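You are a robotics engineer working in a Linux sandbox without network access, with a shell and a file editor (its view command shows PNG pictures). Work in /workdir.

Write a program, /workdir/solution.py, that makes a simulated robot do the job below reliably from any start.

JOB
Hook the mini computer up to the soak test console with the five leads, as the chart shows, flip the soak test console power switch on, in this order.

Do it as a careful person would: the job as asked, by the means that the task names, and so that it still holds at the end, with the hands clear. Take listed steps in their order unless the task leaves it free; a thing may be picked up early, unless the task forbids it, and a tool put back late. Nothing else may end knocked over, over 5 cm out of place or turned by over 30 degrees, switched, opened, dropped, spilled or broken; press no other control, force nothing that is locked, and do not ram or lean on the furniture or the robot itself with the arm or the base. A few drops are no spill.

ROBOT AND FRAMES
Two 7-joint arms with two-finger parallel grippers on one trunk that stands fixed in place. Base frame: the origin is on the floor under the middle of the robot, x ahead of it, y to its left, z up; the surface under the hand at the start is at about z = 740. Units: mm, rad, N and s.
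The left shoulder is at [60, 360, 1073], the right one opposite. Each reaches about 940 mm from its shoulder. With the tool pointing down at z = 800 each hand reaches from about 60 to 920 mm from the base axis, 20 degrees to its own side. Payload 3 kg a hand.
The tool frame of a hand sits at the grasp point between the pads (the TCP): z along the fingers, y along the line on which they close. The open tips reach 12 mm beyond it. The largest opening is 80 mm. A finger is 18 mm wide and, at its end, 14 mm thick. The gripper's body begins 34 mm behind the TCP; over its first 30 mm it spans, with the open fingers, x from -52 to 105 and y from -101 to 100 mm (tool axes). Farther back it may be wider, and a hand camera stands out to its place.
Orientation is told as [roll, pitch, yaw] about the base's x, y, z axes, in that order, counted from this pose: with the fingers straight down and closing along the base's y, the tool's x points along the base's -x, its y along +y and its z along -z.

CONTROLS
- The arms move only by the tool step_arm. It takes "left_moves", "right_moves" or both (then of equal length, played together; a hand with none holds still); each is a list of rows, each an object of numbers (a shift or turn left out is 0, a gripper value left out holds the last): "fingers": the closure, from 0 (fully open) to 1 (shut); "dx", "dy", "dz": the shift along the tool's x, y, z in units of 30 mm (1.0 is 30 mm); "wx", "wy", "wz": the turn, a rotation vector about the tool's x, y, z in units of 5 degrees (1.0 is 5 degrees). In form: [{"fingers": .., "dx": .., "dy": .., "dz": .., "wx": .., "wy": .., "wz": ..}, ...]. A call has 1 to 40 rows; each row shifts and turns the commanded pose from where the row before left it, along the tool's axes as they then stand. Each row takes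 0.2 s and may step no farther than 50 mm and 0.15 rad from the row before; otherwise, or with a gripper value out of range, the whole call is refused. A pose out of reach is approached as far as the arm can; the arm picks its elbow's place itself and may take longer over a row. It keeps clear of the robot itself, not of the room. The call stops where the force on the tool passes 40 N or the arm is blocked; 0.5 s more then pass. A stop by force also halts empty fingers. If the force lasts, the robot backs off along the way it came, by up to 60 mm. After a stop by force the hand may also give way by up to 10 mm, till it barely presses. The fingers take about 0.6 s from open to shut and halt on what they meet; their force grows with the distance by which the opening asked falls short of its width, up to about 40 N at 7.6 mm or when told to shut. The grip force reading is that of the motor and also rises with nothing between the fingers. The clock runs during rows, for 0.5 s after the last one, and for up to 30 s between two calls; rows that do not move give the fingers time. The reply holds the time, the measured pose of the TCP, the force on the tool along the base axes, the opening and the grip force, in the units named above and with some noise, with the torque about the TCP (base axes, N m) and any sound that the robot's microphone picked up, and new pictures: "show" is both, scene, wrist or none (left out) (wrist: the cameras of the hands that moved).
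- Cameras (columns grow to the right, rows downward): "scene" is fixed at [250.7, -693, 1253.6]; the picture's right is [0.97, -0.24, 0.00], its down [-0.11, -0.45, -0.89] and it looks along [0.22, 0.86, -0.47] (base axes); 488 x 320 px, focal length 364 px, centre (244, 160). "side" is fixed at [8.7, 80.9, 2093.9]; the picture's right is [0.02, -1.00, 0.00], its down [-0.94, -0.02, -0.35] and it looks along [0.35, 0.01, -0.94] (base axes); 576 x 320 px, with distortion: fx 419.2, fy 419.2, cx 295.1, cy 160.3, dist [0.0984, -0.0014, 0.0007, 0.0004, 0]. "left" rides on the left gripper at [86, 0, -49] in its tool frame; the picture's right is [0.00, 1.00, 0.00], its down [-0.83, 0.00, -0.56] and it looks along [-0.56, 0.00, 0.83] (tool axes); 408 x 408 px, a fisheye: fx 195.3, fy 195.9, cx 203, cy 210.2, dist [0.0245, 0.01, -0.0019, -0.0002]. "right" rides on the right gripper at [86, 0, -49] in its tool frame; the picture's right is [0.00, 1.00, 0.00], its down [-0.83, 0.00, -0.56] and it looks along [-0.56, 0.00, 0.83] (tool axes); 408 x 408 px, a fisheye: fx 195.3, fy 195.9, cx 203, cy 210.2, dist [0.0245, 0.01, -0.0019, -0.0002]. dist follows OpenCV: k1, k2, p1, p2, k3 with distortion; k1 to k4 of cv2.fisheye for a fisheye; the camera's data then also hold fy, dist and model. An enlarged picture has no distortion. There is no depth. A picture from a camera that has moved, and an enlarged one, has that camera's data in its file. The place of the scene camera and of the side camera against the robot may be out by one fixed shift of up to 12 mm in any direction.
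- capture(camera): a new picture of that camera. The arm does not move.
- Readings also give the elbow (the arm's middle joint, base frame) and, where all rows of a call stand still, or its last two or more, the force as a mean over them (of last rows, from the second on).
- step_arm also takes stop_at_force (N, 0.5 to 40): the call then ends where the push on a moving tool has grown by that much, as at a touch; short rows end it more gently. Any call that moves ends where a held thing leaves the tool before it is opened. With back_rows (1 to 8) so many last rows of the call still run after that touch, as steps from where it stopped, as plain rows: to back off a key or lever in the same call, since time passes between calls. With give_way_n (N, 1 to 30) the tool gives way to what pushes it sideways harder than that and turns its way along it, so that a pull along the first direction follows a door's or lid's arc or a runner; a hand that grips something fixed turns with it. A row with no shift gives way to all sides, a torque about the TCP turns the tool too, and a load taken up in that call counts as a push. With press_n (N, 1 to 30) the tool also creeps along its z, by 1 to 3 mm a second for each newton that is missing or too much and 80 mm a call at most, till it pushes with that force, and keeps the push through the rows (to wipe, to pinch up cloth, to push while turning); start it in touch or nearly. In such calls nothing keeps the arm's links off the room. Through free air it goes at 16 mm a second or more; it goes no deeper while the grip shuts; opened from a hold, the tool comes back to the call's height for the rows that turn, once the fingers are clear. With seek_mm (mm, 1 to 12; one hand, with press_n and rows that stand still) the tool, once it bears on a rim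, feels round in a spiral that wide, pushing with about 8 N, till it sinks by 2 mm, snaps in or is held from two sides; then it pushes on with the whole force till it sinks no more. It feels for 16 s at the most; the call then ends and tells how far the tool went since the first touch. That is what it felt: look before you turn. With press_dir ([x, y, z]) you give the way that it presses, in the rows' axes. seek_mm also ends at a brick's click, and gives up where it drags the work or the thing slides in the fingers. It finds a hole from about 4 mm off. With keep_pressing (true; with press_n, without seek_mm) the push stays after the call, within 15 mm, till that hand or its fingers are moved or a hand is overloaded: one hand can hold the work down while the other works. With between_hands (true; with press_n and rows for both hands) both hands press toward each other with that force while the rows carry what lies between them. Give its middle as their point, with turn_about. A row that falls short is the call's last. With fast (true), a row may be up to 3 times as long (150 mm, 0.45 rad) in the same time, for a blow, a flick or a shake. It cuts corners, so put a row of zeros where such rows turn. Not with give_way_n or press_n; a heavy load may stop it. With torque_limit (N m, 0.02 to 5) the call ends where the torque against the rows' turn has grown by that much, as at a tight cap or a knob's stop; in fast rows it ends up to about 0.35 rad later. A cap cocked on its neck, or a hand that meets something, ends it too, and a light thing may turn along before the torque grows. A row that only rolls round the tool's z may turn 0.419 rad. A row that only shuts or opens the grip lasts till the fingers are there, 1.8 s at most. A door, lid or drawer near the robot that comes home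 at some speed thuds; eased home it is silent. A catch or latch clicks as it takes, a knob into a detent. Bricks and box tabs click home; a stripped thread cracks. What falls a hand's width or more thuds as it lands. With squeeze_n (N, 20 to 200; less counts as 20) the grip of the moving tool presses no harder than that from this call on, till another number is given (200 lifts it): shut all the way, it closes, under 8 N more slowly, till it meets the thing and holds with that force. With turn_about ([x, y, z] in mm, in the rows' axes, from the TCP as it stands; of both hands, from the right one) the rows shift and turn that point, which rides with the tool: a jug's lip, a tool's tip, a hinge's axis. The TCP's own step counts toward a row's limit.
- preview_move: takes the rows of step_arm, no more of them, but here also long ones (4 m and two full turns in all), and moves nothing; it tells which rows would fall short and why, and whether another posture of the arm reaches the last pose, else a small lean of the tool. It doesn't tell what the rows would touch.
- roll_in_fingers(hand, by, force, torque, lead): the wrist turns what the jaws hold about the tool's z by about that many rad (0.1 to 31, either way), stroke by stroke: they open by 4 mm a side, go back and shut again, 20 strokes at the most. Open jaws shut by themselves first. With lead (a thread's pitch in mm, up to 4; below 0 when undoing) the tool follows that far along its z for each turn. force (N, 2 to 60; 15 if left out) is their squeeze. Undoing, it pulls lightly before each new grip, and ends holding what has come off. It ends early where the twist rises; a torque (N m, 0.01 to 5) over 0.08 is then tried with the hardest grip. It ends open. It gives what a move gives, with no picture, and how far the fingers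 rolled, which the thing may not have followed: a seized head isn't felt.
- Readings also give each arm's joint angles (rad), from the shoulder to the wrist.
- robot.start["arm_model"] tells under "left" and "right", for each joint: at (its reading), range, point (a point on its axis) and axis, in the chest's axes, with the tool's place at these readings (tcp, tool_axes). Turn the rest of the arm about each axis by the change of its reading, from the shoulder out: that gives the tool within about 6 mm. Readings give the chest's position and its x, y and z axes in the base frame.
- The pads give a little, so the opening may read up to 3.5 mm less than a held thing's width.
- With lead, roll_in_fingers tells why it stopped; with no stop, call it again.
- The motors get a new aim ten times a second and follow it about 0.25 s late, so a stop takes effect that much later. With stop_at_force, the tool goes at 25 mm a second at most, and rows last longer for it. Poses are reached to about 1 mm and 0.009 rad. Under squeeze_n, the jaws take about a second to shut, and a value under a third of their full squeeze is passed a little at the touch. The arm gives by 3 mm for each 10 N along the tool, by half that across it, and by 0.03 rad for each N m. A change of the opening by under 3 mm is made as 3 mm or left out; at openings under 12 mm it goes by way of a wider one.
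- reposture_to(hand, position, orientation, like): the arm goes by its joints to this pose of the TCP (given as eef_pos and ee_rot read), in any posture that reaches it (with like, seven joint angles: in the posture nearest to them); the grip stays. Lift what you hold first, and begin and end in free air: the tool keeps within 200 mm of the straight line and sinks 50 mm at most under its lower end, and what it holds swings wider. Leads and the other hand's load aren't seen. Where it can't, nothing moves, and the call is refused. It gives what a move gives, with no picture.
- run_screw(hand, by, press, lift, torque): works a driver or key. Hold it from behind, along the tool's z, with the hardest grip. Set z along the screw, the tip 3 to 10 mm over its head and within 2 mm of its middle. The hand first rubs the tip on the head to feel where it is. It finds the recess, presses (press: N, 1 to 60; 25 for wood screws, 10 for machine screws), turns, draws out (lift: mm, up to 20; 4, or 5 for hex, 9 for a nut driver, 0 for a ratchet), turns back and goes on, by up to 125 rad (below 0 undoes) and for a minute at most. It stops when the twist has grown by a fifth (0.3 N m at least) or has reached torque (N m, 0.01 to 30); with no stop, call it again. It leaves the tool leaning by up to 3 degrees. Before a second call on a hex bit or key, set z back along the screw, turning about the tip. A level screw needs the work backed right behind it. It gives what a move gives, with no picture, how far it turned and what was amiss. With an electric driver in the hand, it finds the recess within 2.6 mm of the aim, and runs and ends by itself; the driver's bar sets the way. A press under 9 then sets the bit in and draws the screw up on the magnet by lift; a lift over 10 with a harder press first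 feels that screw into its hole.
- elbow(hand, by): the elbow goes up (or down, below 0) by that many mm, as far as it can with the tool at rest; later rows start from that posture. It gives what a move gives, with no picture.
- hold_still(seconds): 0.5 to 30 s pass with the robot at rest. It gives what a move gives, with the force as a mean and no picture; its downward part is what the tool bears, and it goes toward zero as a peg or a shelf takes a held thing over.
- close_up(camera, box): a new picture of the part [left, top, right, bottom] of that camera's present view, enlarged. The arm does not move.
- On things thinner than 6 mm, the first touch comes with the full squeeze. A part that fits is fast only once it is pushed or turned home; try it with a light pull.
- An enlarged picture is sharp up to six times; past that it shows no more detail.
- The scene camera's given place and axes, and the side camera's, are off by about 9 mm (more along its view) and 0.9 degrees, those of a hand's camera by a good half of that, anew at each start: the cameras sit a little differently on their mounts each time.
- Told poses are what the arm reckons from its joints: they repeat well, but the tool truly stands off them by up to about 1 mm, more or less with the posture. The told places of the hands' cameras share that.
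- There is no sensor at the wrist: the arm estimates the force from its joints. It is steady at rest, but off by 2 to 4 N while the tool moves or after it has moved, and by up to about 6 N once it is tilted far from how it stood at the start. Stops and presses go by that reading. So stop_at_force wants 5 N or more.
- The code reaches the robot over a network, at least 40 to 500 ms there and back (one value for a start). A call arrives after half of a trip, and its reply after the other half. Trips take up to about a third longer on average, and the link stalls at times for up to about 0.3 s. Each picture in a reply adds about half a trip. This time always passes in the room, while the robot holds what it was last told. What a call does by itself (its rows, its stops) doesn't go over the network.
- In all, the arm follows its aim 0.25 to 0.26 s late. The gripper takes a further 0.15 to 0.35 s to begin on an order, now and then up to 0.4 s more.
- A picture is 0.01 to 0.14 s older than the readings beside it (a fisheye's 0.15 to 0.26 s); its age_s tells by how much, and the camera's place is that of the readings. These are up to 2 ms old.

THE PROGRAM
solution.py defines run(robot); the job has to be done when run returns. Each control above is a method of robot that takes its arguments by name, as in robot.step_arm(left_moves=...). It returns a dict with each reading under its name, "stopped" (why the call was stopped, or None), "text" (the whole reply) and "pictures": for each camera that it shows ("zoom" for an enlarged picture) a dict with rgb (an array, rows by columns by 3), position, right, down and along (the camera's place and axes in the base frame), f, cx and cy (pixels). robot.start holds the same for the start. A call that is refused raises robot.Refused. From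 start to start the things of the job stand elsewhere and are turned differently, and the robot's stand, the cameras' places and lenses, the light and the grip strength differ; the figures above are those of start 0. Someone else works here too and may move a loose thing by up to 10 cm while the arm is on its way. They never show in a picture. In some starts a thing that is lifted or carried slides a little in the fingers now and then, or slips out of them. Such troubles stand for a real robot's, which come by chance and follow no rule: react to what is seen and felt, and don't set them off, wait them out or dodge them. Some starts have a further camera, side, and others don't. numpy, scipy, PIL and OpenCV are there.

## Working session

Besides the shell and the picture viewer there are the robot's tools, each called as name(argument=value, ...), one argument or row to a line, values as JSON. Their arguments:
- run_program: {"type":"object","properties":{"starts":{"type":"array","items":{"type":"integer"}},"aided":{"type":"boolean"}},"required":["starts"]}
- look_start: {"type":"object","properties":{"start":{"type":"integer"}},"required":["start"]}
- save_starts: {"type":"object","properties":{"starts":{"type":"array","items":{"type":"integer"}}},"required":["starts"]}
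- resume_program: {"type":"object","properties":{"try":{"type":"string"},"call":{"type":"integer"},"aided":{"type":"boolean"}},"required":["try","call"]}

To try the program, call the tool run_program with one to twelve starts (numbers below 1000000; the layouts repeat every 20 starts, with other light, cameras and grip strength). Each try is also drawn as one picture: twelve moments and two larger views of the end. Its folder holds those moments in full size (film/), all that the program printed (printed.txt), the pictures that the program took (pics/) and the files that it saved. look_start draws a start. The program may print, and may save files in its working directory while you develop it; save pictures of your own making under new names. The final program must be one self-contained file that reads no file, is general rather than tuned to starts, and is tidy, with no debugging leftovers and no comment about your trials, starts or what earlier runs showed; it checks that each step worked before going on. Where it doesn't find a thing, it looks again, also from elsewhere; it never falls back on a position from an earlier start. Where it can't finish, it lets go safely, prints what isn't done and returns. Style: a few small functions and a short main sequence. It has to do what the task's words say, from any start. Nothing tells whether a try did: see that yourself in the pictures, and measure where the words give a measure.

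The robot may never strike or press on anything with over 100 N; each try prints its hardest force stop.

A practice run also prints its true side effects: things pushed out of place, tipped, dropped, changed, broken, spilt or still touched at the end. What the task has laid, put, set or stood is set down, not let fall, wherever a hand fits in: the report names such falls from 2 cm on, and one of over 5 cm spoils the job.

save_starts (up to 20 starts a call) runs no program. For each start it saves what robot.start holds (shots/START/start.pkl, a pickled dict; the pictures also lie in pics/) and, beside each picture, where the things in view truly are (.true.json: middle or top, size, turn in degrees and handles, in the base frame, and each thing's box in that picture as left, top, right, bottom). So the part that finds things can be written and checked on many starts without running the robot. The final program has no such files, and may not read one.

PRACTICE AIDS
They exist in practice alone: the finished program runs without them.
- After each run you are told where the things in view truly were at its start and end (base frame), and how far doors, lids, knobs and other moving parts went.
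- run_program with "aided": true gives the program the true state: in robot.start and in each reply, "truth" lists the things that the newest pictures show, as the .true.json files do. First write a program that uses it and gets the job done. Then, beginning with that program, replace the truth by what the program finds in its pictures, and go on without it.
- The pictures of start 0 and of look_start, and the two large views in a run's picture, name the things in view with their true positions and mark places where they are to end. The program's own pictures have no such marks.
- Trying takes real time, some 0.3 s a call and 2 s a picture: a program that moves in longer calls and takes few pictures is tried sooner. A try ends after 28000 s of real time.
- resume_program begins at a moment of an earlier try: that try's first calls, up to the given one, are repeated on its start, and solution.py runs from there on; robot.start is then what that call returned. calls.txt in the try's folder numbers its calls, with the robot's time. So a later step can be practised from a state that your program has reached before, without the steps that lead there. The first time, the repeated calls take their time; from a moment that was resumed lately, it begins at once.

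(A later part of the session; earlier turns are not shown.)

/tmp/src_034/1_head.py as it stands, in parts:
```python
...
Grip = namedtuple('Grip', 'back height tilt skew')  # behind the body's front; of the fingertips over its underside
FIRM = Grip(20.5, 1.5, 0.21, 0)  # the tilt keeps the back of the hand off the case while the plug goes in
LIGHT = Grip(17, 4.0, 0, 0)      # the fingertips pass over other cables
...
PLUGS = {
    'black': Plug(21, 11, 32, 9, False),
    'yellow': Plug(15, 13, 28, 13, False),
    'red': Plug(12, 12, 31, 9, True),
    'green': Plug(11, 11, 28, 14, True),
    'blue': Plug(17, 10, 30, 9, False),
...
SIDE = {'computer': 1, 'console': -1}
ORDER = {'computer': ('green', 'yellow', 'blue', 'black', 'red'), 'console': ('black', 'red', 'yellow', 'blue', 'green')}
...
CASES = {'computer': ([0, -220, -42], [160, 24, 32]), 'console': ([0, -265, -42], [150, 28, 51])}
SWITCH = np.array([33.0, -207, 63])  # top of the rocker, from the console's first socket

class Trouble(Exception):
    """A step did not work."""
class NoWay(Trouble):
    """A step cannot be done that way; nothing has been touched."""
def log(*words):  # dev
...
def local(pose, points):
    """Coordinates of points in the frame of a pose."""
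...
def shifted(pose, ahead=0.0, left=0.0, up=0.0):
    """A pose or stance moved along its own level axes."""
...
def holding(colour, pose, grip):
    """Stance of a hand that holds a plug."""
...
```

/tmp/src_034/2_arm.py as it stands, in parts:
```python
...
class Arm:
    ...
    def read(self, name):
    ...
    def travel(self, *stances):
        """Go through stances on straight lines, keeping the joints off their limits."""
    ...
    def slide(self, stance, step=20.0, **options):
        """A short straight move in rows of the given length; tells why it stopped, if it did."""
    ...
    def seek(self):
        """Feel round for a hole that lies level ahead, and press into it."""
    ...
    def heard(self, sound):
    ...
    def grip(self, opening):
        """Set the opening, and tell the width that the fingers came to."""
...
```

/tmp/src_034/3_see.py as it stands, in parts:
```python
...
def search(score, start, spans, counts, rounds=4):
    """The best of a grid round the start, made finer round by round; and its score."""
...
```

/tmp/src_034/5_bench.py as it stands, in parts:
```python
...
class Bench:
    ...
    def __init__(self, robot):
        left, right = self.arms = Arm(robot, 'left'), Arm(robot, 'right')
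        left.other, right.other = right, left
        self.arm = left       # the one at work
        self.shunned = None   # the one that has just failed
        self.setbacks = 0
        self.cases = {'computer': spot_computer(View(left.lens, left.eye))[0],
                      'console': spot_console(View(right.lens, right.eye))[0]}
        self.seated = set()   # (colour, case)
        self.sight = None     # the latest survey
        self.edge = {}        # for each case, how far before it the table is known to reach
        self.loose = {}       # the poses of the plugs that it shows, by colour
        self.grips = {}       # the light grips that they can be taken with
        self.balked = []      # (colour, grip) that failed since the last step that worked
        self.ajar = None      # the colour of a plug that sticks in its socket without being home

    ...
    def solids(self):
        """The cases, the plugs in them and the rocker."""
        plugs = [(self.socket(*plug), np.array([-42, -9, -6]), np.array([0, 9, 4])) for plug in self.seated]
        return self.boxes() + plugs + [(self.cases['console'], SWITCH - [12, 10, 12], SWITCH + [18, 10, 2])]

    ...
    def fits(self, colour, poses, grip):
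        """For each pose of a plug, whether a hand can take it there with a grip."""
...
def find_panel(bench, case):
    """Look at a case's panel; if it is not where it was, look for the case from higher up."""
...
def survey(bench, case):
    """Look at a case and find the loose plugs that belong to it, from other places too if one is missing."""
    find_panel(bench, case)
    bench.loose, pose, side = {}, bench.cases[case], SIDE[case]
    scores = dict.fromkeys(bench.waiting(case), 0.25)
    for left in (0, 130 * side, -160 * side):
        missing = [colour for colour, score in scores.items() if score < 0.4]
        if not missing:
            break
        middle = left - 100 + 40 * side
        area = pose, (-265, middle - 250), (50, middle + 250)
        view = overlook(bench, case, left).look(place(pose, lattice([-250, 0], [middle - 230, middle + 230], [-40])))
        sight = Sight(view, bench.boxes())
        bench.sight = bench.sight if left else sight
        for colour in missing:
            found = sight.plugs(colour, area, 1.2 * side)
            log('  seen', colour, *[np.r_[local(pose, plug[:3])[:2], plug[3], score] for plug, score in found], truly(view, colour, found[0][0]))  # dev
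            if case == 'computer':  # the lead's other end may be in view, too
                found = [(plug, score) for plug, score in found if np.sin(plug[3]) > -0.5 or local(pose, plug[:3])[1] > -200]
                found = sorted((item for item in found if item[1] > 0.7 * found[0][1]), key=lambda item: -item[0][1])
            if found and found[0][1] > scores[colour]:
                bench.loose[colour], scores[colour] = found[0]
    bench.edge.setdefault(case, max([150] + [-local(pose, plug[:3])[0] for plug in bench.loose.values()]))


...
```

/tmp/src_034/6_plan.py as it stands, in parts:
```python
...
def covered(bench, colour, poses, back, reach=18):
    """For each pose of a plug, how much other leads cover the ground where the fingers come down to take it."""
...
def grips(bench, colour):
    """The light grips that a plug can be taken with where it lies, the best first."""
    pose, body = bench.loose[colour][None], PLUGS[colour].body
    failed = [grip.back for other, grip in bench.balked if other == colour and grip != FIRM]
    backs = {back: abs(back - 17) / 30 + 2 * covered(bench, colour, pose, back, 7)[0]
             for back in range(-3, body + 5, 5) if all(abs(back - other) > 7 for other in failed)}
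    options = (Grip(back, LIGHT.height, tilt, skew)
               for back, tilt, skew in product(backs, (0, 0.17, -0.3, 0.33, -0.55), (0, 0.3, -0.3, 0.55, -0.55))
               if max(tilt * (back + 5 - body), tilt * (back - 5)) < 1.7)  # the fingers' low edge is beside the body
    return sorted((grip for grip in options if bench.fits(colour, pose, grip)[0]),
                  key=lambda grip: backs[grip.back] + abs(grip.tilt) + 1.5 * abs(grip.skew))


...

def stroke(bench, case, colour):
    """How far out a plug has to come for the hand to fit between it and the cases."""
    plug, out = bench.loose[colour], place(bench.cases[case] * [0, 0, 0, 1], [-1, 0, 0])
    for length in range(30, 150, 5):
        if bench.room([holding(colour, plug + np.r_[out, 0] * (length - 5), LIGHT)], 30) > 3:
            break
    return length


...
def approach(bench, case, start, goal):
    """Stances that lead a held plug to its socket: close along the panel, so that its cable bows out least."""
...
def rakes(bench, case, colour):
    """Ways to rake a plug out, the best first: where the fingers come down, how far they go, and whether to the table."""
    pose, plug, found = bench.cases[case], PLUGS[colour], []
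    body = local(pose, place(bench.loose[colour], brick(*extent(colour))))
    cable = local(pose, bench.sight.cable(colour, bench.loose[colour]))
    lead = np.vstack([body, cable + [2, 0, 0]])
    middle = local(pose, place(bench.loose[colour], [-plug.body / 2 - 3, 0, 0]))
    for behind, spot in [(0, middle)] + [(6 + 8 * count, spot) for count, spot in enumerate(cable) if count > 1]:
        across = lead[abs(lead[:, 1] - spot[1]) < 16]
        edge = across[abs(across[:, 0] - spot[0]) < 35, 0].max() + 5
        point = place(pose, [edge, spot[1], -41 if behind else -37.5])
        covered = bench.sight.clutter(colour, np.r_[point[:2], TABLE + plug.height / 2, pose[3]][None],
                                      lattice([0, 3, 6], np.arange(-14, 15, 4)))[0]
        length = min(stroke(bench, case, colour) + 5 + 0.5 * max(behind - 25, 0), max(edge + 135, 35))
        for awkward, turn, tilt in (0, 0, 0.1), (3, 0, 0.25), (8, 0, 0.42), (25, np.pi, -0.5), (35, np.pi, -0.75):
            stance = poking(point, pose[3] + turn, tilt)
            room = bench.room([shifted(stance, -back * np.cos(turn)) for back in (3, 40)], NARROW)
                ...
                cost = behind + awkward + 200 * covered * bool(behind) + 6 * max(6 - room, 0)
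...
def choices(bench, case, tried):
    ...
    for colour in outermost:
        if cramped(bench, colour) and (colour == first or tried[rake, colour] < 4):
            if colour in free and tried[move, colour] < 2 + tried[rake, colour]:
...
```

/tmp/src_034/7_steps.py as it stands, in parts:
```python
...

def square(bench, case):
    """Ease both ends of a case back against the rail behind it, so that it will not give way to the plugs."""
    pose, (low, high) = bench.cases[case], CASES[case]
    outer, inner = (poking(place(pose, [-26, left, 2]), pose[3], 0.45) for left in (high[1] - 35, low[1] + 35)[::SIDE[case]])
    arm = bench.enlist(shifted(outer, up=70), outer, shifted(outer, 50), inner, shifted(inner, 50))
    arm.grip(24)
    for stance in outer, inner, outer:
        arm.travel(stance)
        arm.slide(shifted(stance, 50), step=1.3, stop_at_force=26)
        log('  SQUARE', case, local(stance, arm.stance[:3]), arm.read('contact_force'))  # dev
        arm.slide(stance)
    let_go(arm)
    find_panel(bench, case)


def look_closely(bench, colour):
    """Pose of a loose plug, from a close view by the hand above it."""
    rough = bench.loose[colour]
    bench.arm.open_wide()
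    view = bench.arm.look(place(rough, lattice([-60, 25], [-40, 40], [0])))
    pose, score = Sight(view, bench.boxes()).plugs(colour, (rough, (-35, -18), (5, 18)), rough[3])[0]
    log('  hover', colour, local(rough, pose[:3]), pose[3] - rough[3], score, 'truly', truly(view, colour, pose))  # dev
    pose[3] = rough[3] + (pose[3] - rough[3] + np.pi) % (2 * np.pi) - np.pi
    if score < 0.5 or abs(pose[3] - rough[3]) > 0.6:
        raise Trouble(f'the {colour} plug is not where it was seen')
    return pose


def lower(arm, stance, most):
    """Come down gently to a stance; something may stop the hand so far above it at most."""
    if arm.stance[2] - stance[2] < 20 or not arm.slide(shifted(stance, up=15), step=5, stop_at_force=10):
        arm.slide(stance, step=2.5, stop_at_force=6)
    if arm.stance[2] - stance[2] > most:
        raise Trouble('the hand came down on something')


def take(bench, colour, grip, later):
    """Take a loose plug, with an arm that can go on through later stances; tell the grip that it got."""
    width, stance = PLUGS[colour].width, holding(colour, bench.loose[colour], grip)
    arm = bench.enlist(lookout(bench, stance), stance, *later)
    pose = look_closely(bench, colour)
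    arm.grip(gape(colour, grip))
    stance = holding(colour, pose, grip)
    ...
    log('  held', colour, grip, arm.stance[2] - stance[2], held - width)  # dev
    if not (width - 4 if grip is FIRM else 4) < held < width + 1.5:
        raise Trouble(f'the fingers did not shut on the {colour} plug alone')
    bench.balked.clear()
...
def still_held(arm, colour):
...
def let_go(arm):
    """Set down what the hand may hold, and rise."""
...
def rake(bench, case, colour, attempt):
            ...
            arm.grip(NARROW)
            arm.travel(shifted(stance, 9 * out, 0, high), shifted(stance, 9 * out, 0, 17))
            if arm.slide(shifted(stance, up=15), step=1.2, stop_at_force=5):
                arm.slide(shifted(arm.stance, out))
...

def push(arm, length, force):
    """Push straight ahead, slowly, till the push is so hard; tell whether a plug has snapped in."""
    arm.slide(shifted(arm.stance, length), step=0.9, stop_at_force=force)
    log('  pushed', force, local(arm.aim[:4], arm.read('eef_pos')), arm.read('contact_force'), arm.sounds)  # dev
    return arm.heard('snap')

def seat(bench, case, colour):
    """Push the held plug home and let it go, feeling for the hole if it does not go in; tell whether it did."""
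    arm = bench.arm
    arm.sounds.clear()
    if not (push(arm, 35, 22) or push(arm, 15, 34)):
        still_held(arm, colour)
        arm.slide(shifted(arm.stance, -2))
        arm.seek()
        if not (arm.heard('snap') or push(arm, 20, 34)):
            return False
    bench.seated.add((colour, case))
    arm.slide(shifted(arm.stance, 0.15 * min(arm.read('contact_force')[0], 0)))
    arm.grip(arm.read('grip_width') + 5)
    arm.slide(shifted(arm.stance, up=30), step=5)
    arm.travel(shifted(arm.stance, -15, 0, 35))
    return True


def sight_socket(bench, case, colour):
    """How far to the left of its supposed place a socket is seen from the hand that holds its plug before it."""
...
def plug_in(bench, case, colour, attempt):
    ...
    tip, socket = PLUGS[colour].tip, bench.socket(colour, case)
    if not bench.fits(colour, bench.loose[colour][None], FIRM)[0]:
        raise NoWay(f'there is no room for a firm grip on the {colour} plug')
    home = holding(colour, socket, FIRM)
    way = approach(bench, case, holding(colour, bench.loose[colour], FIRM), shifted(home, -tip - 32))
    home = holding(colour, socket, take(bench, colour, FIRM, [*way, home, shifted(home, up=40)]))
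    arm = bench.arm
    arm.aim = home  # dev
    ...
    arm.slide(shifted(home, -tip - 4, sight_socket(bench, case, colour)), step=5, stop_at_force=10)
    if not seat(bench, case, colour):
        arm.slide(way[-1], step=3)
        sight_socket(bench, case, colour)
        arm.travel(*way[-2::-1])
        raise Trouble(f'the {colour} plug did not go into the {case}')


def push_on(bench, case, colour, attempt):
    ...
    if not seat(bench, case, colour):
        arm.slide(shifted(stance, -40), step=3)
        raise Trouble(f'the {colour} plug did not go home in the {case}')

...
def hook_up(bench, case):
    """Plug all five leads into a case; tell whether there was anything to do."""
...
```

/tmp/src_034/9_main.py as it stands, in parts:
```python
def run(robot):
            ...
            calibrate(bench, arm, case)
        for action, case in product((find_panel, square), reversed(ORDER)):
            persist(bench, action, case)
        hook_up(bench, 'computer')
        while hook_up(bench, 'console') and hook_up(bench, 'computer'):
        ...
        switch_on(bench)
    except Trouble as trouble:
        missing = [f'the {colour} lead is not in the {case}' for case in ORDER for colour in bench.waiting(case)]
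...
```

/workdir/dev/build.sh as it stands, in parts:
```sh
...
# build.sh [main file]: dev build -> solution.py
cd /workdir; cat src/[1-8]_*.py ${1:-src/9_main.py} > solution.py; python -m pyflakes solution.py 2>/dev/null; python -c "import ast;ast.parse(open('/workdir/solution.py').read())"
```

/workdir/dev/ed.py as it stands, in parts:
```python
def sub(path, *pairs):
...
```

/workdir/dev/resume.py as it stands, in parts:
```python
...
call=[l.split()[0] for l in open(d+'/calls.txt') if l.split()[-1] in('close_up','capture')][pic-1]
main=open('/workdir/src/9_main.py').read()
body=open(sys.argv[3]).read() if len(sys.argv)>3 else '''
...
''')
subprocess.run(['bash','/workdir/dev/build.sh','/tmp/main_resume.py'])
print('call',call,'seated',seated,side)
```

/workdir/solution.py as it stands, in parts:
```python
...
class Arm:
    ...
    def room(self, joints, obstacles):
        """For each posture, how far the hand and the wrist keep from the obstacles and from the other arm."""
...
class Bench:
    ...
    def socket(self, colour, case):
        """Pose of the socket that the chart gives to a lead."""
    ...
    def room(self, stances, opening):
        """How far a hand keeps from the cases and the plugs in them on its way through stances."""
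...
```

```bash
cd /workdir && cp -r src /tmp/src_036
cat > /tmp/e1.py <<'E'
import sys; sys.path.insert(0,'/workdir/dev')
from ed import sub
sub('1_head.py',
"SWITCH = np.array", "# Where each case is pushed back (to the left of its first socket; the outer end first), and how hard.\nENDS = {'computer': ((0, -200), 24), 'console': ((-245, 14), 37)}\nSWITCH = np.array")
sub('5_bench.py',
"        self.ajar = None      #", "        self.misses = Counter()  # how often each lead has missed its socket\n        self.ajar = None      #",
"np.array([-42, -9, -6]), np.array([0, 9, 4]))", "np.array([-48, -9, -42]), np.array([0, 9, 4]))",
"local(pose, plug[:3])[1] > -200]", "local(pose, plug[:3])[1] > -265]")
sub('6_plan.py',
"""    options = (Grip(back, LIGHT.height, tilt, skew)
               for back, tilt, skew in product(backs, (0, 0.17, -0.3, 0.33, -0.55), (0, 0.3, -0.3, 0.55, -0.55))
               if max(tilt""", """    options = (Grip(back, LIGHT.height - 2 * abs(tilt), tilt, skew)
               for back, tilt, skew in product(backs, (0, 0.17, -0.3, 0.33, 0.45, -0.55), (0, 0.3, -0.3, 0.55, -0.55))
               if min(tilt""",
"""        across = lead[abs(lead[:, 1] - spot[1]) < 16]
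        edge = across[abs(across[:, 0] - spot[0]) < 35, 0].max() + 5
""", """        edge = lead[abs(lead[:, 1] - spot[1]) < 16, 0].max() + 5
""",
"tried[rake, colour] < 4)", "tried[rake, colour] < 8)",
"def stroke(", '''def pushers(bench, case):
    """The plugs that a case can be pushed with, the best first: round, bare, and not behind its outer end."""
    def cost(colour):
        behind = SIDE[case] * (ENDS[case][0][0] - local(bench.cases[case], bench.loose[colour][:3])[1])
        bare = covered(bench, colour, bench.loose[colour][None], FIRM.back)[0]
        return 0.5 * max(behind, -0.3 * behind) + 1000 * bare - 80 * PLUGS[colour].round

    return sorted((colour for colour in bench.loose if (colour, FIRM) not in bench.balked), key=cost)


def stroke(''')
s=open('/workdir/src/7_steps.py').read()
a=s.index('def square('); b=s.index('def look_closely')
open('/workdir/src/7_steps.py','w').write(s[:a]+s[b:])
sub('7_steps.py',
"score < 0.5 or", "score < 0.4 or",
"""    width, stance = PLUGS[colour].width, holding(colour, bench.loose[colour], grip)
""", """    width, stance = PLUGS[colour].width, holding(colour, bench.loose[colour], grip)
    if not bench.fits(colour, bench.loose[colour][None], grip)[0]:
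        raise NoWay(f'there is no room for this grip on the {colour} plug')
""",
"""    if not (width - 4 if grip is FIRM else 4) < held < width + 1.5:
""", """    least, most = (width - 4, width + 1.5 - 2 * PLUGS[colour].round) if grip is FIRM else (4, width + 1.5)
    if not least < held < most:
""",
"""            arm.travel(shifted(stance, 9 * out, 0, high), shifted(stance, 9 * out, 0, 17))
""", """            arm.travel(shifted(stance, 9 * out, 0, high))
            if arm.slide(shifted(stance, 9 * out, 0, 17), step=4, stop_at_force=10):
                raise Trouble('the hand came down on something')
""",
'''def push(arm, length, force):
    """Push straight ahead, slowly, till the push is so hard; tell whether a plug has snapped in."""
    arm.slide(shifted(arm.stance, length), step=0.9, stop_at_force=force)
''', '''def push(arm, force):
    """Push straight ahead, slowly, till the push is so hard; tell whether a plug has snapped in."""
    for length in 35, 25:
        if arm.slide(shifted(arm.stance, length), step=0.9, stop_at_force=force) or arm.heard('snap'):
            break
''',
'''def seat(bench, case, colour):
    """Push the held plug home and let it go, feeling for the hole if it does not go in; tell whether it did."""
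    arm = bench.arm
    arm.sounds.clear()
    if not (push(arm, 35, 22) or push(arm, 15, 34)):
        still_held(arm, colour)
        arm.slide(shifted(arm.stance, -2))
        arm.seek()
        if not (arm.heard('snap') or push(arm, 20, 34)):
            return False
    bench.seated.add((colour, case))
    arm.slide(shifted(arm.stance, 0.15 * min(arm.read('contact_force')[0], 0)))
    arm.grip(arm.read('grip_width') + 5)
    arm.slide(shifted(arm.stance, up=30), step=5)
    arm.travel(shifted(arm.stance, -15, 0, 35))
    return True
''', '''def square(bench, case):
    """Ease both ends of a case back against the rail behind it with the tip of a plug, and lay that plug back.

    Then the case neither gives way to the plugs nor stands in the way of a hand at the other one.
    """
    survey(bench, case)
    lefts, force = ENDS[case]
    for colour in pushers(bench, case):
        start = holding(colour, bench.loose[colour], FIRM)
        ends = [holding(colour, shifted(bench.cases[case], -PLUGS[colour].tip - 32, left), FIRM) for left in lefts]
        there, back = approach(bench, case, start, ends[0])[:-1], approach(bench, case, start, ends[1])[-2::-1]
        ends = [shifted(end, up=18) for end in ends]
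        log('STEP', 'square', colour, case, 0, bench.arm.reply['time'])  # dev
        with suppress(NoWay):
            take(bench, colour, FIRM, [*there, *[shifted(end, ahead) for end in ends for ahead in (0, 60, 0)], *back])
            arm = bench.arm
            arm.travel(*there)
            for end in ends:
                arm.travel(end)
                still_held(arm, colour)
                arm.aim = shifted(end, 32)  # dev
                arm.slide(shifted(end, 24), step=4, stop_at_force=10)
                push(arm, force)
                arm.slide(end, step=5)
            arm.travel(*back)
            let_go(arm)
            break
    del bench.edge[case]
    find_panel(bench, case)


def seat(bench, case, colour):
    """Push the held plug home and let it go, feeling for the hole if need be; tell whether it is out of the hand."""
    arm = bench.arm
    arm.sounds.clear()
    if not (push(arm, 22) or push(arm, 34)):
        still_held(arm, colour)
        arm.slide(shifted(arm.stance, -2))
        arm.seek()
    if arm.heard('snap') or push(arm, 34):
        bench.seated.add((colour, case))
    else:
        arm.slide(shifted(arm.stance, -3))
        if not arm.slide(shifted(arm.stance, -20), step=1, stop_at_force=9):  # a harder pull would drag the case
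            return False
    arm.slide(shifted(arm.stance, np.clip(0.15 * arm.read('contact_force')[0], -6, 2)))
    arm.grip(arm.read('grip_width') + 5)
    arm.slide(shifted(arm.stance, up=30), step=5)
    arm.travel(shifted(arm.stance, -15, 0, 35))
    return True
''',
"""    if not bench.fits(colour, bench.loose[colour][None], FIRM)[0]:
        raise NoWay(f'there is no room for a firm grip on the {colour} plug')
""", "",
"""    home = holding(colour, socket, take(bench, colour, FIRM, [*way, home, shifted(home, up=40)]))
""", """    grip = take(bench, colour, FIRM, [*way, home, shifted(home, up=40)])
    droop = 0.09 * (bench.misses[colour] % 3)  # a plug that lay nose down points low in the fingers
    home = holding(colour, socket, grip._replace(height=grip.height - 26 * droop, tilt=grip.tilt + droop))
""",
"""    if not seat(bench, case, colour):
        arm.slide(way[-1], step=3)
        sight_socket(bench, case, colour)
        arm.travel(*way[-2::-1])
        raise Trouble(f'the {colour} plug did not go into the {case}')
""", """    if not seat(bench, case, colour):
        bench.misses[colour] += 1
        arm.slide(way[-1], step=3)
        arm.travel(*way[-2::-1])
        raise Trouble(f'the {colour} plug did not go into the {case}')
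    del bench.misses[colour]
""",
"""        arm.slide(shifted(stance, -40), step=3)
""", """        arm.slide(shifted(stance, -60), step=3)
""")
sub('9_main.py',
"""        for action, case in product((find_panel, square), reversed(ORDER)):
""", """        for action, case in product((find_panel, square), reversed(ORDER)):
""")
E
python /tmp/e1.py && bash dev/build.sh && python dev/t_ch.py 034_start115 62 console; sed -n 1,40p dev/sm.py
```

```text
1.2526991367340088
black [-114. -148.  -36.] -1.45 173 [(17, 4.0, 0, 0), (12, 4.0, 0, 0), (22, 4.0, 0, 0)] 8
red [-206.  -97.  -36.] -1.93 220 [(17, 4.0, 0, 0), (12, 4.0, 0, 0), (22, 4.0, 0, 0)] 5
yellow [-153. -218.  -36.] -1.56 211 [(17, 4.0, 0, 0), (12, 4.0, 0, 0), (17, 3.66, 0.17, 0)] 12
blue [-236. -152.  -37.] -1.5 220 [(17, 4.0, 0, 0), (12, 4.0, 0, 0), (7, 4.0, 0, 0)] 12
green [-23. -76. -36.] -0.39 14 [(17, 3.34, 0.33, 0.3), (27, 3.66, 0.17, 0.3), (32, 3.66, 0.17, 0.3)] 0
[('move', 'green'), ('rake', 'green'), ('plug_in', 'black'), ('move', 'black'), ('plug_in', 'black'), ('shove', 'black'), ('rake', 'black')]
# sm.py runprefix : one line of steps per try + anomalies
import sys,glob,re,numpy as np
def nums(s): return [float(x) for x in re.findall(r'-?\d+\.?\d*(?:e-?\d+)?',s)]
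for d in sorted(glob.glob(f'/workdir/runs/{sys.argv[1]}*')):
    out=[];pic=0;notes=[]
    for l in open(d+'/log.txt'):
        l=re.sub(' +',' ',l).replace('np.float64','').strip(); w=l.split()
        if not w: continue
        if w[0]=='pic': pic=w[1]
        elif w[0]=='STEP': out.append(('|' if w[3]=='console' and not any('|' in o for o in out) else '')+w[1][0].upper()+w[2][:3])
        elif w[0]=='TROUBLE': out.append('!'); notes.append(f'{pic}:{l[8:110]}')
        elif w[0]=='REFUSED': notes.append(f'{pic}:refused')
        elif w[0]=='SEEK': out.append('~')
        elif w[0]=='END': out.append('END '+w[1])
        elif w[0]=='EYE' and nums(l)[-1]<0.5: notes.append(l)
        elif w[0]=='PANEL' and (nums(l)[-1]<0.45 or int(pic)>5 and max(map(abs,nums(l)[4:7]))>28): notes.append(f'{pic}:panel {nums(l)[4:]}')
        elif w[0]=='seated' and sum(nums(l))<0.6: notes.append(f'{pic}:{l}')
        elif w[0]=='hover':
            n=nums(l)
            if n[4]<0.5 or len(n)>8 and (abs(n[5])>4 or abs(n[6])>4 or abs(n[8])>0.12): notes.append(f'{pic}:{l}')
        elif w[0]=='seen':
            n=nums(l)
            if n[3]<0.45 or len(n)>15 and (np.hypot(*n[12:14])>10 or abs(n[15])>0.3): notes.append(f'{pic}:seen {w[1]} {n[:4]} {n[12:14]}')
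        elif w[0]=='socket':
            n=nums(l)
            if n[3]<0.5 or len(n)>6 and (abs(n[4])>4 or abs(n[6])>2): notes.append(f'{pic}:{l}')
        elif w[0]=='SWITCH': out.append('sw')
        if w[0] in 'lr' and ('pop' in l or 'thud' in l): notes.append(f'{pic}:'+l[l.index('[\'heard'):])
    print(d.split('/')[-1],' '.join(out))
    for n in notes[:int(sys.argv[2]) if len(sys.argv)>2 else 12]: print('    ',n[:130])
```

```bash
cd /workdir && cat runs/03[14]_*/log.txt | grep -B1 "  pushed" | grep "^    [lr] step" | python -c "
import sys,re,numpy as np
a=[];b=[]
for l in sys.stdin:
    f=float(re.search(r'F \[\s*(-?[\d.]+)',l).group(1)); (a if 'stopped' in l else b).append(f)
print(len(a),np.percentile(a,[0,1,5,50,95,100]),len(b),sorted(b))"; grep -il "slipped\|left the tool\|leaves the tool" runs/*/log.txt; ls runs/034_start101
```

```text
270 [-10.1    -7.641  -5.255  -1.3     1.555   5.5  ] 27 [-33.2, -32.6, -32.4, -32.3, -32.2, -31.3, -29.9, -29.1, -27.3, -27.3, -27.1, -27.0, -26.8, -26.5, -25.4, -24.9, -23.1, -22.6, -21.9, -18.8, -18.4, -16.9, -15.9, -14.5, -14.3, -10.4, -9.5]
runs/025_start13/log.txt
001_left_pads.pkl
002_right_pads.pkl
003_left_panel.pkl
004_left_panel.pkl
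005_left_panel.pkl
006_left_panel.pkl
007_left_panel.pkl
008_left_survey.pkl
009_left_hover_yellow.pkl
010_left_panel.pkl
011_left_survey.pkl
012_left_hover_black.pkl
013_left_panel.pkl
014_left_survey.pkl
015_left_hover_green.pkl
016_left_panel.pkl
017_left_survey.pkl
018_left_hover_green.pkl
019_left_held_green.pkl
020_left_held_green.pkl
021_right_panel.pkl
022_left_panel.pkl
023_right_panel.pkl
024_right_survey.pkl
025_left_panel.pkl
026_left_survey.pkl
027_left_survey.pkl
028_left_survey.pkl
029_left_hover_red.pkl
030_left_panel.pkl
031_left_survey.pkl
032_left_survey.pkl
033_left_survey.pkl
034_left_hover_green.pkl
035_right_panel.pkl
036_right_survey.pkl
037_left_survey.pkl
038_right_survey.pkl
039_right_hover_green.pkl
040_left_panel.pkl
041_left_survey.pkl
042_left_survey.pkl
043_left_survey.pkl
044_left_hover_green.pkl
045_right_panel.pkl
046_right_survey.pkl
047_left_survey.pkl
048_right_survey.pkl
049_right_hover_green.pkl
050_left_panel.pkl
051_left_survey.pkl
052_left_survey.pkl
053_left_survey.pkl
054_left_hover_green.pkl
055_right_panel.pkl
056_right_survey.pkl
057_left_survey.pkl
058_right_survey.pkl
059_right_hover_green.pkl
060_left_panel.pkl
061_left_survey.pkl
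062_left_survey.pkl
063_left_survey.pkl
064_left_hover_green.pkl
065_right_panel.pkl
066_right_survey.pkl
067_left_survey.pkl
068_right_survey.pkl
069_right_hover_green.pkl
070_left_panel.pkl
071_left_survey.pkl
072_left_survey.pkl
073_left_survey.pkl
074_left_hover_green.pkl
075_right_panel.pkl
076_right_survey.pkl
077_left_survey.pkl
078_right_survey.pkl
079_right_hover_green.pkl
080_left_panel.pkl
081_left_survey.pkl
082_left_survey.pkl
083_left_survey.pkl
084_left_hover_green.pkl
085_right_panel.pkl
086_right_survey.pkl
087_left_survey.pkl
088_right_survey.pkl
089_right_hover_green.pkl
090_left_panel.pkl
091_left_survey.pkl
092_left_survey.pkl
093_left_survey.pkl
094_left_hover_green.pkl
095_right_panel.pkl
096_right_survey.pkl
097_left_survey.pkl
098_right_survey.pkl
099_right_hover_green.pkl
100_left_panel.pkl
101_left_survey.pkl
102_left_survey.pkl
103_left_survey.pkl
104_left_hover_green.pkl
105_right_panel.pkl
106_right_survey.pkl
107_left_survey.pkl
108_right_survey.pkl
109_right_hover_green.pkl
110_left_panel.pkl
111_left_survey.pkl
112_left_survey.pkl
113_left_survey.pkl
114_left_hover_green.pkl
115_right_panel.pkl
116_right_survey.pkl
117_left_survey.pkl
118_right_survey.pkl
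119_right_hover_green.pkl
120_left_panel.pkl
121_left_survey.pkl
122_left_survey.pkl
123_left_survey.pkl
124_left_hover_green.pkl
125_right_panel.pkl
126_right_survey.pkl
127_left_survey.pkl
128_right_survey.pkl
129_right_hover_green.pkl
130_left_panel.pkl
131_left_survey.pkl
132_left_survey.pkl
133_left_survey.pkl
134_left_hover_green.pkl
135_right_panel.pkl
136_right_survey.pkl
137_left_survey.pkl
138_right_survey.pkl
139_right_hover_green.pkl
140_left_panel.pkl
141_left_survey.pkl
142_left_survey.pkl
143_left_survey.pkl
144_left_hover_green.pkl
145_right_panel.pkl
146_right_survey.pkl
147_left_survey.pkl
148_right_survey.pkl
149_right_hover_green.pkl
150_left_panel.pkl
151_left_survey.pkl
152_left_survey.pkl
153_left_survey.pkl
154_left_hover_green.pkl
155_right_panel.pkl
156_right_survey.pkl
157_left_survey.pkl
158_right_survey.pkl
159_right_hover_green.pkl
160_left_panel.pkl
161_left_survey.pkl
162_left_survey.pkl
163_left_survey.pkl
164_left_hover_green.pkl
165_right_panel.pkl
166_right_survey.pkl
167_left_survey.pkl
168_right_survey.pkl
169_right_hover_green.pkl
170_left_panel.pkl
171_left_survey.pkl
172_left_survey.pkl
173_left_survey.pkl
174_left_hover_green.pkl
175_right_panel.pkl
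176_right_survey.pkl
177_left_survey.pkl
178_right_survey.pkl
179_right_hover_green.pkl
180_left_panel.pkl
181_left_survey.pkl
182_left_survey.pkl
183_left_survey.pkl
184_left_hover_green.pkl
185_right_panel.pkl
186_right_survey.pkl
187_left_survey.pkl
188_right_survey.pkl
189_right_hover_green.pkl
190_left_panel.pkl
191_left_survey.pkl
192_left_survey.pkl
193_left_survey.pkl
194_left_hover_green.pkl
195_right_panel.pkl
196_right_survey.pkl
197_left_survey.pkl
198_right_survey.pkl
199_right_hover_green.pkl
200_left_panel.pkl
201_left_survey.pkl
202_left_survey.pkl
203_left_survey.pkl
204_left_hover_green.pkl
205_left_held_green.pkl
206_left_held_green.pkl
207_right_panel.pkl
208_right_panel.pkl
209_right_panel.pkl
210_right_survey.pkl
211_right_hover_green.pkl
212_right_panel.pkl
213_right_survey.pkl
214_right_hover_green.pkl
215_right_held_green.pkl
216_right_panel.pkl
217_right_survey.pkl
218_left_hover_yellow.pkl
219_left_held_yellow.pkl
220_left_panel.pkl
221_left_survey.pkl
222_left_hover_blue.pkl
223_left_panel.pkl
224_left_survey.pkl
225_left_hover_blue.pkl
226_left_held_blue.pkl
227_left_panel.pkl
228_left_survey.pkl
229_left_hover_black.pkl
230_left_panel.pkl
231_left_survey.pkl
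232_left_hover_black.pkl
233_left_held_black.pkl
234_left_panel.pkl
235_left_survey.pkl
236_right_hover_red.pkl
237_right_panel.pkl
238_right_survey.pkl
239_left_hover_red.pkl
240_right_panel.pkl
241_right_survey.pkl
242_right_hover_red.pkl
243_right_panel.pkl
244_right_survey.pkl
245_left_hover_red.pkl
246_left_held_red.pkl
247_left_panel.pkl
248_left_panel.pkl
249_left_survey.pkl
250_left_hover_yellow.pkl
251_left_panel.pkl
252_left_survey.pkl
253_left_hover_red.pkl
254_left_panel.pkl
255_left_survey.pkl
256_left_hover_black.pkl
257_right_panel.pkl
258_right_survey.pkl
259_right_hover_black.pkl
260_right_panel.pkl
261_right_survey.pkl
262_right_hover_green.pkl
263_left_panel.pkl
264_left_survey.pkl
265_left_hover_green.pkl
calls.txt
film
film.png
log.txt
pics
printed.txt
solution.py
```

```bash
cd /workdir && cat > /tmp/e2.py <<'E'
import sys; sys.path.insert(0,'/workdir/dev')
from ed import sub
sub('7_steps.py',
"""    else:
        arm.slide(shifted(arm.stance, -3))
        if not arm.slide(shifted(arm.stance, -20), step=1, stop_at_force=9):  # a harder pull would drag the case
            return False
    arm.slide(shifted(arm.stance, np.clip(0.15 * arm.read('contact_force')[0], -6, 2)))
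""", """    elif not arm.slide(shifted(arm.stance, -20), step=1, stop_at_force=10):  # a harder pull would drag the case
        return False
    arm.slide(shifted(arm.stance, 0.15 * min(arm.read('contact_force')[0], 0)))
""")
E
python /tmp/e2.py
python - <<'E'
s=open('/workdir/dev/sm.py').read()
s=s.replace("""('|' if w[3]=='console' and not any('|' in o for o in out) else '')+w[1][0].upper()+w[2][:3])""","""('|' if w[3]=='console' and w[1]!='square' and not any('|' in o for o in out) else '')+{'square':'Q','shove':'V','push_on':'O'}.get(w[1],w[1][0].upper())+w[2][:3])""")
s=s.replace("print(d.split('/')[-1],' '.join(out))","print(d.split('/')[-1],' '.join(out)[:520], out[-1] if len(' '.join(out))>520 else '')")
open('/workdir/dev/sm.py','w').write(s)
m=open('/workdir/src/9_main.py').read()
a=m.index("        hook_up(bench, 'computer')"); b=m.index("    except Trouble as")
open('/workdir/dev/main_sq4.py','w').write(m[:a]+"        for case in ORDER: survey(bench, case)\n        log('ROOM', bench.room([holding('green', bench.socket('green', 'computer'), FIRM)], 11))\n"+m[b:])
E
bash dev/build.sh dev/main_sq4.py; tail -22 solution.py
```

```text
def run(robot):
    bench = Bench(robot)
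    try:
        for arm, case in zip(bench.arms, ORDER):
            calibrate(bench, arm, case)
        for action, case in product((find_panel, square), reversed(ORDER)):
            persist(bench, action, case)
        for case in ORDER: survey(bench, case)
        log('ROOM', bench.room([holding('green', bench.socket('green', 'computer'), FIRM)], 11))
    except Trouble as trouble:
        missing = [f'the {colour} lead is not in the {case}' for case in ORDER for colour in bench.waiting(case)]
        print(f'Stopped, as {trouble}. Not done:', ', '.join(missing + ['the console is not switched on']))
    except Exception:  # dev
        import traceback  # dev
        log('TROUBLE CRASH', traceback.format_exc())  # dev
        print('CRASH')  # dev
    for leave in let_go, lambda arm: arm.park(bench.obstacles()):
        with suppress(Trouble):
            leave(bench.arm)
    log('END', bench.arm.reply['time'])  # dev
```

run_program(
  starts=[101,107,118,24],
  aided=true,
)

```text
start 101: the program ran to its end; ended at 238 s after 118 calls; force stops 2, the hardest at 43 N; side effects: none; picture: runs/037_start101/film.png
truly, at the start (base frame, mm): red power lead middle [384.0, 24.0, 742.0]; red power plug middle [430.0, 257.0, 746.0], turned -11.0 degrees; red power plug middle [338.0, -210.0, 746.0], turned 169.0 degrees; black video lead middle [477.0, 165.0, 742.0]; black video plug middle [488.0, 403.0, 745.0], turned -2.0 degrees; black video plug middle [467.0, -74.0, 745.0], turned 178.0 degrees; blue usb lead middle [329.0, 202.0, 742.0]; blue usb plug middle [345.0, 439.0, 745.0], turned -4.0 degrees; blue usb plug middle [314.0, -35.0, 745.0], turned 176.0 degrees; yellow network lead middle [442.0, 87.0, 742.0]; yellow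 network plug middle [438.0, 325.0, 746.0], turned 1.0 degrees; yellow network plug middle [447.0, -152.0, 746.0], turned -179.0 degrees; green sound lead middle [373.0, 170.0, 742.0]; green sound plug middle [386.0, 409.0, 745.0], turned -3.0 degrees; green sound plug middle [354.0, -68.0, 745.0], turned 173.0 degrees; soak test console power switch middle [566.0, -127.0, 839.0], turned to -0.0 degrees (shut 0.0, open 26.0)
truly, at the end (base frame, mm): red power lead middle [353.0, -22.0, 743.0]; red power plug middle [418.0, 203.0, 746.0], turned -16.0 degrees; red power plug middle [343.0, -239.0, 748.0], turned 159.0 degrees; black video lead middle [477.0, 165.0, 742.0]; black video plug middle [488.0, 403.0, 745.0], turned -2.0 degrees; black video plug middle [467.0, -74.0, 745.0], turned 178.0 degrees; blue usb lead middle [294.0, 199.0, 742.0]; blue usb plug middle [339.0, 428.0, 745.0], turned -22.0 degrees; blue usb plug middle [309.0, -35.0, 745.0], turned -174.0 degrees; yellow network lead middle [442.0, 87.0, 742.0]; yellow network plug middle [438.0, 325.0, 746.0], turned 1.0 degrees; yellow network plug middle [447.0, -152.0, 746.0], turned -179.0 degrees; green sound lead middle [313.0, 205.0, 742.0]; green sound plug middle [393.0, 419.0, 745.0], turned -37.0 degrees; green sound plug middle [325.0, -27.0, 746.0], turned -173.0 degrees; soak test console power switch middle [579.0, -130.0, 839.0], turned to -0.0 degrees (shut 0.0, open 26.0)
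truly, parts that move: soak test console power switch turns from 0 (shut) to 26 (open) degrees: -0 at the start, -0 to -0 on the way, -0 at the end

start 107: the program ran to its end; ended at 137 s after 78 calls; force stops 2, the hardest at 43 N; side effects: wj blue lead is still touched; picture: runs/037_start107/film.png
truly, at the start (base frame, mm): red power lead middle [381.0, 174.0, 743.0]; red power plug middle [395.0, 410.0, 746.0], turned -8.0 degrees; red power plug middle [368.0, -62.0, 746.0], turned 178.0 degrees; black video lead middle [430.0, 169.0, 743.0]; black video plug middle [440.0, 405.0, 745.0], turned -3.0 degrees; black video plug middle [416.0, -66.0, 745.0], turned 177.0 degrees; blue usb lead middle [270.0, 135.0, 742.0]; blue usb plug middle [282.0, 372.0, 745.0], turned -3.0 degrees; blue usb plug middle [258.0, -103.0, 745.0], turned 177.0 degrees; yellow network lead middle [449.0, 75.0, 743.0]; yellow network plug middle [457.0, 307.0, 746.0], turned -14.0 degrees; yellow network plug middle [483.0, -158.0, 747.0], turned -172.0 degrees; green sound lead middle [393.0, 267.0, 743.0]; green sound plug middle [425.0, 501.0, 745.0], turned -4.0 degrees; green sound plug middle [387.0, 35.0, 746.0], turned -166.0 degrees; soak test console power switch middle [504.0, -59.0, 839.0], turned to -0.0 degrees (shut 0.0, open 26.0)
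truly, at the end (base frame, mm): red power lead middle [381.0, 174.0, 743.0]; red power plug middle [395.0, 410.0, 746.0], turned -8.0 degrees; red power plug middle [368.0, -62.0, 746.0], turned 178.0 degrees; black video lead middle [430.0, 169.0, 743.0]; black video plug middle [440.0, 405.0, 745.0], turned -3.0 degrees; black video plug middle [416.0, -66.0, 745.0], turned 177.0 degrees; blue usb lead middle [205.0, 108.0, 715.0]; blue usb plug middle [278.0, 292.0, 746.0], turned -48.0 degrees; blue usb plug middle [259.0, -98.0, 745.0], turned -158.0 degrees; yellow network lead middle [449.0, 75.0, 743.0]; yellow network plug middle [457.0, 307.0, 746.0], turned -14.0 degrees; yellow network plug middle [483.0, -159.0, 746.0], turned -172.0 degrees; green sound lead middle [393.0, 267.0, 743.0]; green sound plug middle [425.0, 501.0, 745.0], turned -4.0 degrees; green sound plug middle [387.0, 35.0, 746.0], turned -166.0 degrees; soak test console power switch middle [533.0, -61.0, 839.0], turned to -0.0 degrees (shut 0.0, open 26.0)
truly, parts that move: soak test console power switch turns from 0 (shut) to 26 (open) degrees: -0 at the start, -0 to -0 on the way, -0 at the end

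start 118: the program ran to its end; ended at 204 s after 118 calls; force stops 3, the hardest at 54 N; side effects: none; picture: runs/037_start118/film.png
truly, at the start (base frame, mm): red power lead middle [407.0, 61.0, 743.0]; red power plug middle [351.0, 287.0, 753.0], turned 26.0 degrees; red power plug middle [423.0, -176.0, 746.0], turned -177.0 degrees; black video lead middle [489.0, 155.0, 742.0]; black video plug middle [496.0, 393.0, 745.0], turned -2.0 degrees; black video plug middle [481.0, -84.0, 745.0], turned 177.0 degrees; blue usb lead middle [332.0, 83.0, 742.0]; blue usb plug middle [345.0, 320.0, 745.0], turned -3.0 degrees; blue usb plug middle [320.0, -154.0, 745.0], turned 177.0 degrees; yellow network lead middle [461.0, 63.0, 742.0]; yellow network plug middle [465.0, 301.0, 746.0], turned -2.0 degrees; yellow network plug middle [460.0, -176.0, 746.0], turned 179.0 degrees; green sound lead middle [391.0, 215.0, 742.0]; green sound plug middle [432.0, 450.0, 745.0], turned -10.0 degrees; green sound plug middle [350.0, -21.0, 745.0], turned 170.0 degrees; soak test console power switch middle [573.0, -120.0, 839.0], turned to -0.0 degrees (shut 0.0, open 26.0)
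truly, at the end (base frame, mm): red power lead middle [359.0, 4.0, 744.0]; red power plug middle [355.0, 229.0, 746.0], turned 8.0 degrees; red power plug middle [439.0, -185.0, 746.0], turned -162.0 degrees; black video lead middle [489.0, 155.0, 742.0]; black video plug middle [496.0, 393.0, 745.0], turned -2.0 degrees; black video plug middle [481.0, -84.0, 745.0], turned 177.0 degrees; blue usb lead middle [324.0, 84.0, 742.0]; blue usb plug middle [341.0, 322.0, 745.0], turned -9.0 degrees; blue usb plug middle [319.0, -154.0, 745.0], turned -179.0 degrees; yellow network lead middle [461.0, 63.0, 742.0]; yellow network plug middle [465.0, 301.0, 746.0], turned -2.0 degrees; yellow network plug middle [460.0, -176.0, 746.0], turned 179.0 degrees; green sound lead middle [371.0, 237.0, 742.0]; green sound plug middle [434.0, 453.0, 745.0], turned -13.0 degrees; green sound plug middle [330.0, 9.0, 746.0], turned 166.0 degrees; soak test console power switch middle [581.0, -118.0, 839.0], turned to -0.0 degrees (shut 0.0, open 26.0)
truly, parts that move: soak test console power switch turns from 0 (shut) to 26 (open) degrees: -0 at the start, -0 to -0 on the way, -0 at the end

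start 24: the program ran to its end; ended at 218 s after 114 calls; force stops 1, the hardest at 42 N; side effects: none; picture: runs/037_start24/film.png
truly, at the start (base frame, mm): red power lead middle [570.0, 122.0, 742.0]; red power plug middle [566.0, 357.0, 746.0], turned 2.0 degrees; red power plug middle [579.0, -114.0, 746.0], turned -173.0 degrees; black video lead middle [606.0, 219.0, 742.0]; black video plug middle [596.0, 453.0, 745.0], turned -1.0 degrees; black video plug middle [615.0, -16.0, 745.0], turned -179.0 degrees; blue usb lead middle [432.0, 105.0, 742.0]; blue usb plug middle [413.0, 342.0, 745.0], turned 4.0 degrees; blue usb plug middle [450.0, -131.0, 745.0], turned -176.0 degrees; yellow network lead middle [548.0, 184.0, 742.0]; yellow network plug middle [551.0, 423.0, 746.0], turned 0.0 degrees; yellow network plug middle [549.0, -55.0, 746.0], turned 180.0 degrees; green sound lead middle [462.0, 223.0, 742.0]; green sound plug middle [464.0, 462.0, 745.0], turned 0.0 degrees; green sound plug middle [461.0, -15.0, 745.0], turned 180.0 degrees; soak test console power switch middle [662.0, -68.0, 839.0], turned to -0.0 degrees (shut 0.0, open 26.0)
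truly, at the end (base frame, mm): red power lead middle [559.0, 127.0, 742.0]; red power plug middle [564.0, 361.0, 746.0], turned -16.0 degrees; red power plug middle [579.0, -109.0, 746.0], turned -178.0 degrees; black video lead middle [606.0, 219.0, 742.0]; black video plug middle [596.0, 453.0, 745.0], turned -1.0 degrees; black video plug middle [615.0, -16.0, 745.0], turned -180.0 degrees; blue usb lead middle [372.0, 77.0, 737.0]; blue usb plug middle [414.0, 277.0, 745.0], turned -39.0 degrees; blue usb plug middle [450.0, -133.0, 745.0], turned -159.0 degrees; yellow network lead middle [538.0, 185.0, 742.0]; yellow network plug middle [551.0, 423.0, 746.0], turned -5.0 degrees; yellow network plug middle [549.0, -54.0, 746.0], turned -180.0 degrees; green sound lead middle [441.0, 272.0, 753.0]; green sound plug middle [444.0, 489.0, 746.0], turned 49.0 degrees; green sound plug middle [449.0, 36.0, 746.0], turned 2.0 degrees; soak test console power switch middle [683.0, -71.0, 839.0], turned to -0.0 degrees (shut 0.0, open 26.0)
truly, parts that move: soak test console power switch turns from 0 (shut) to 26 (open) degrees: -0 at the start, -0 to -0 on the way, -0 at the end
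```

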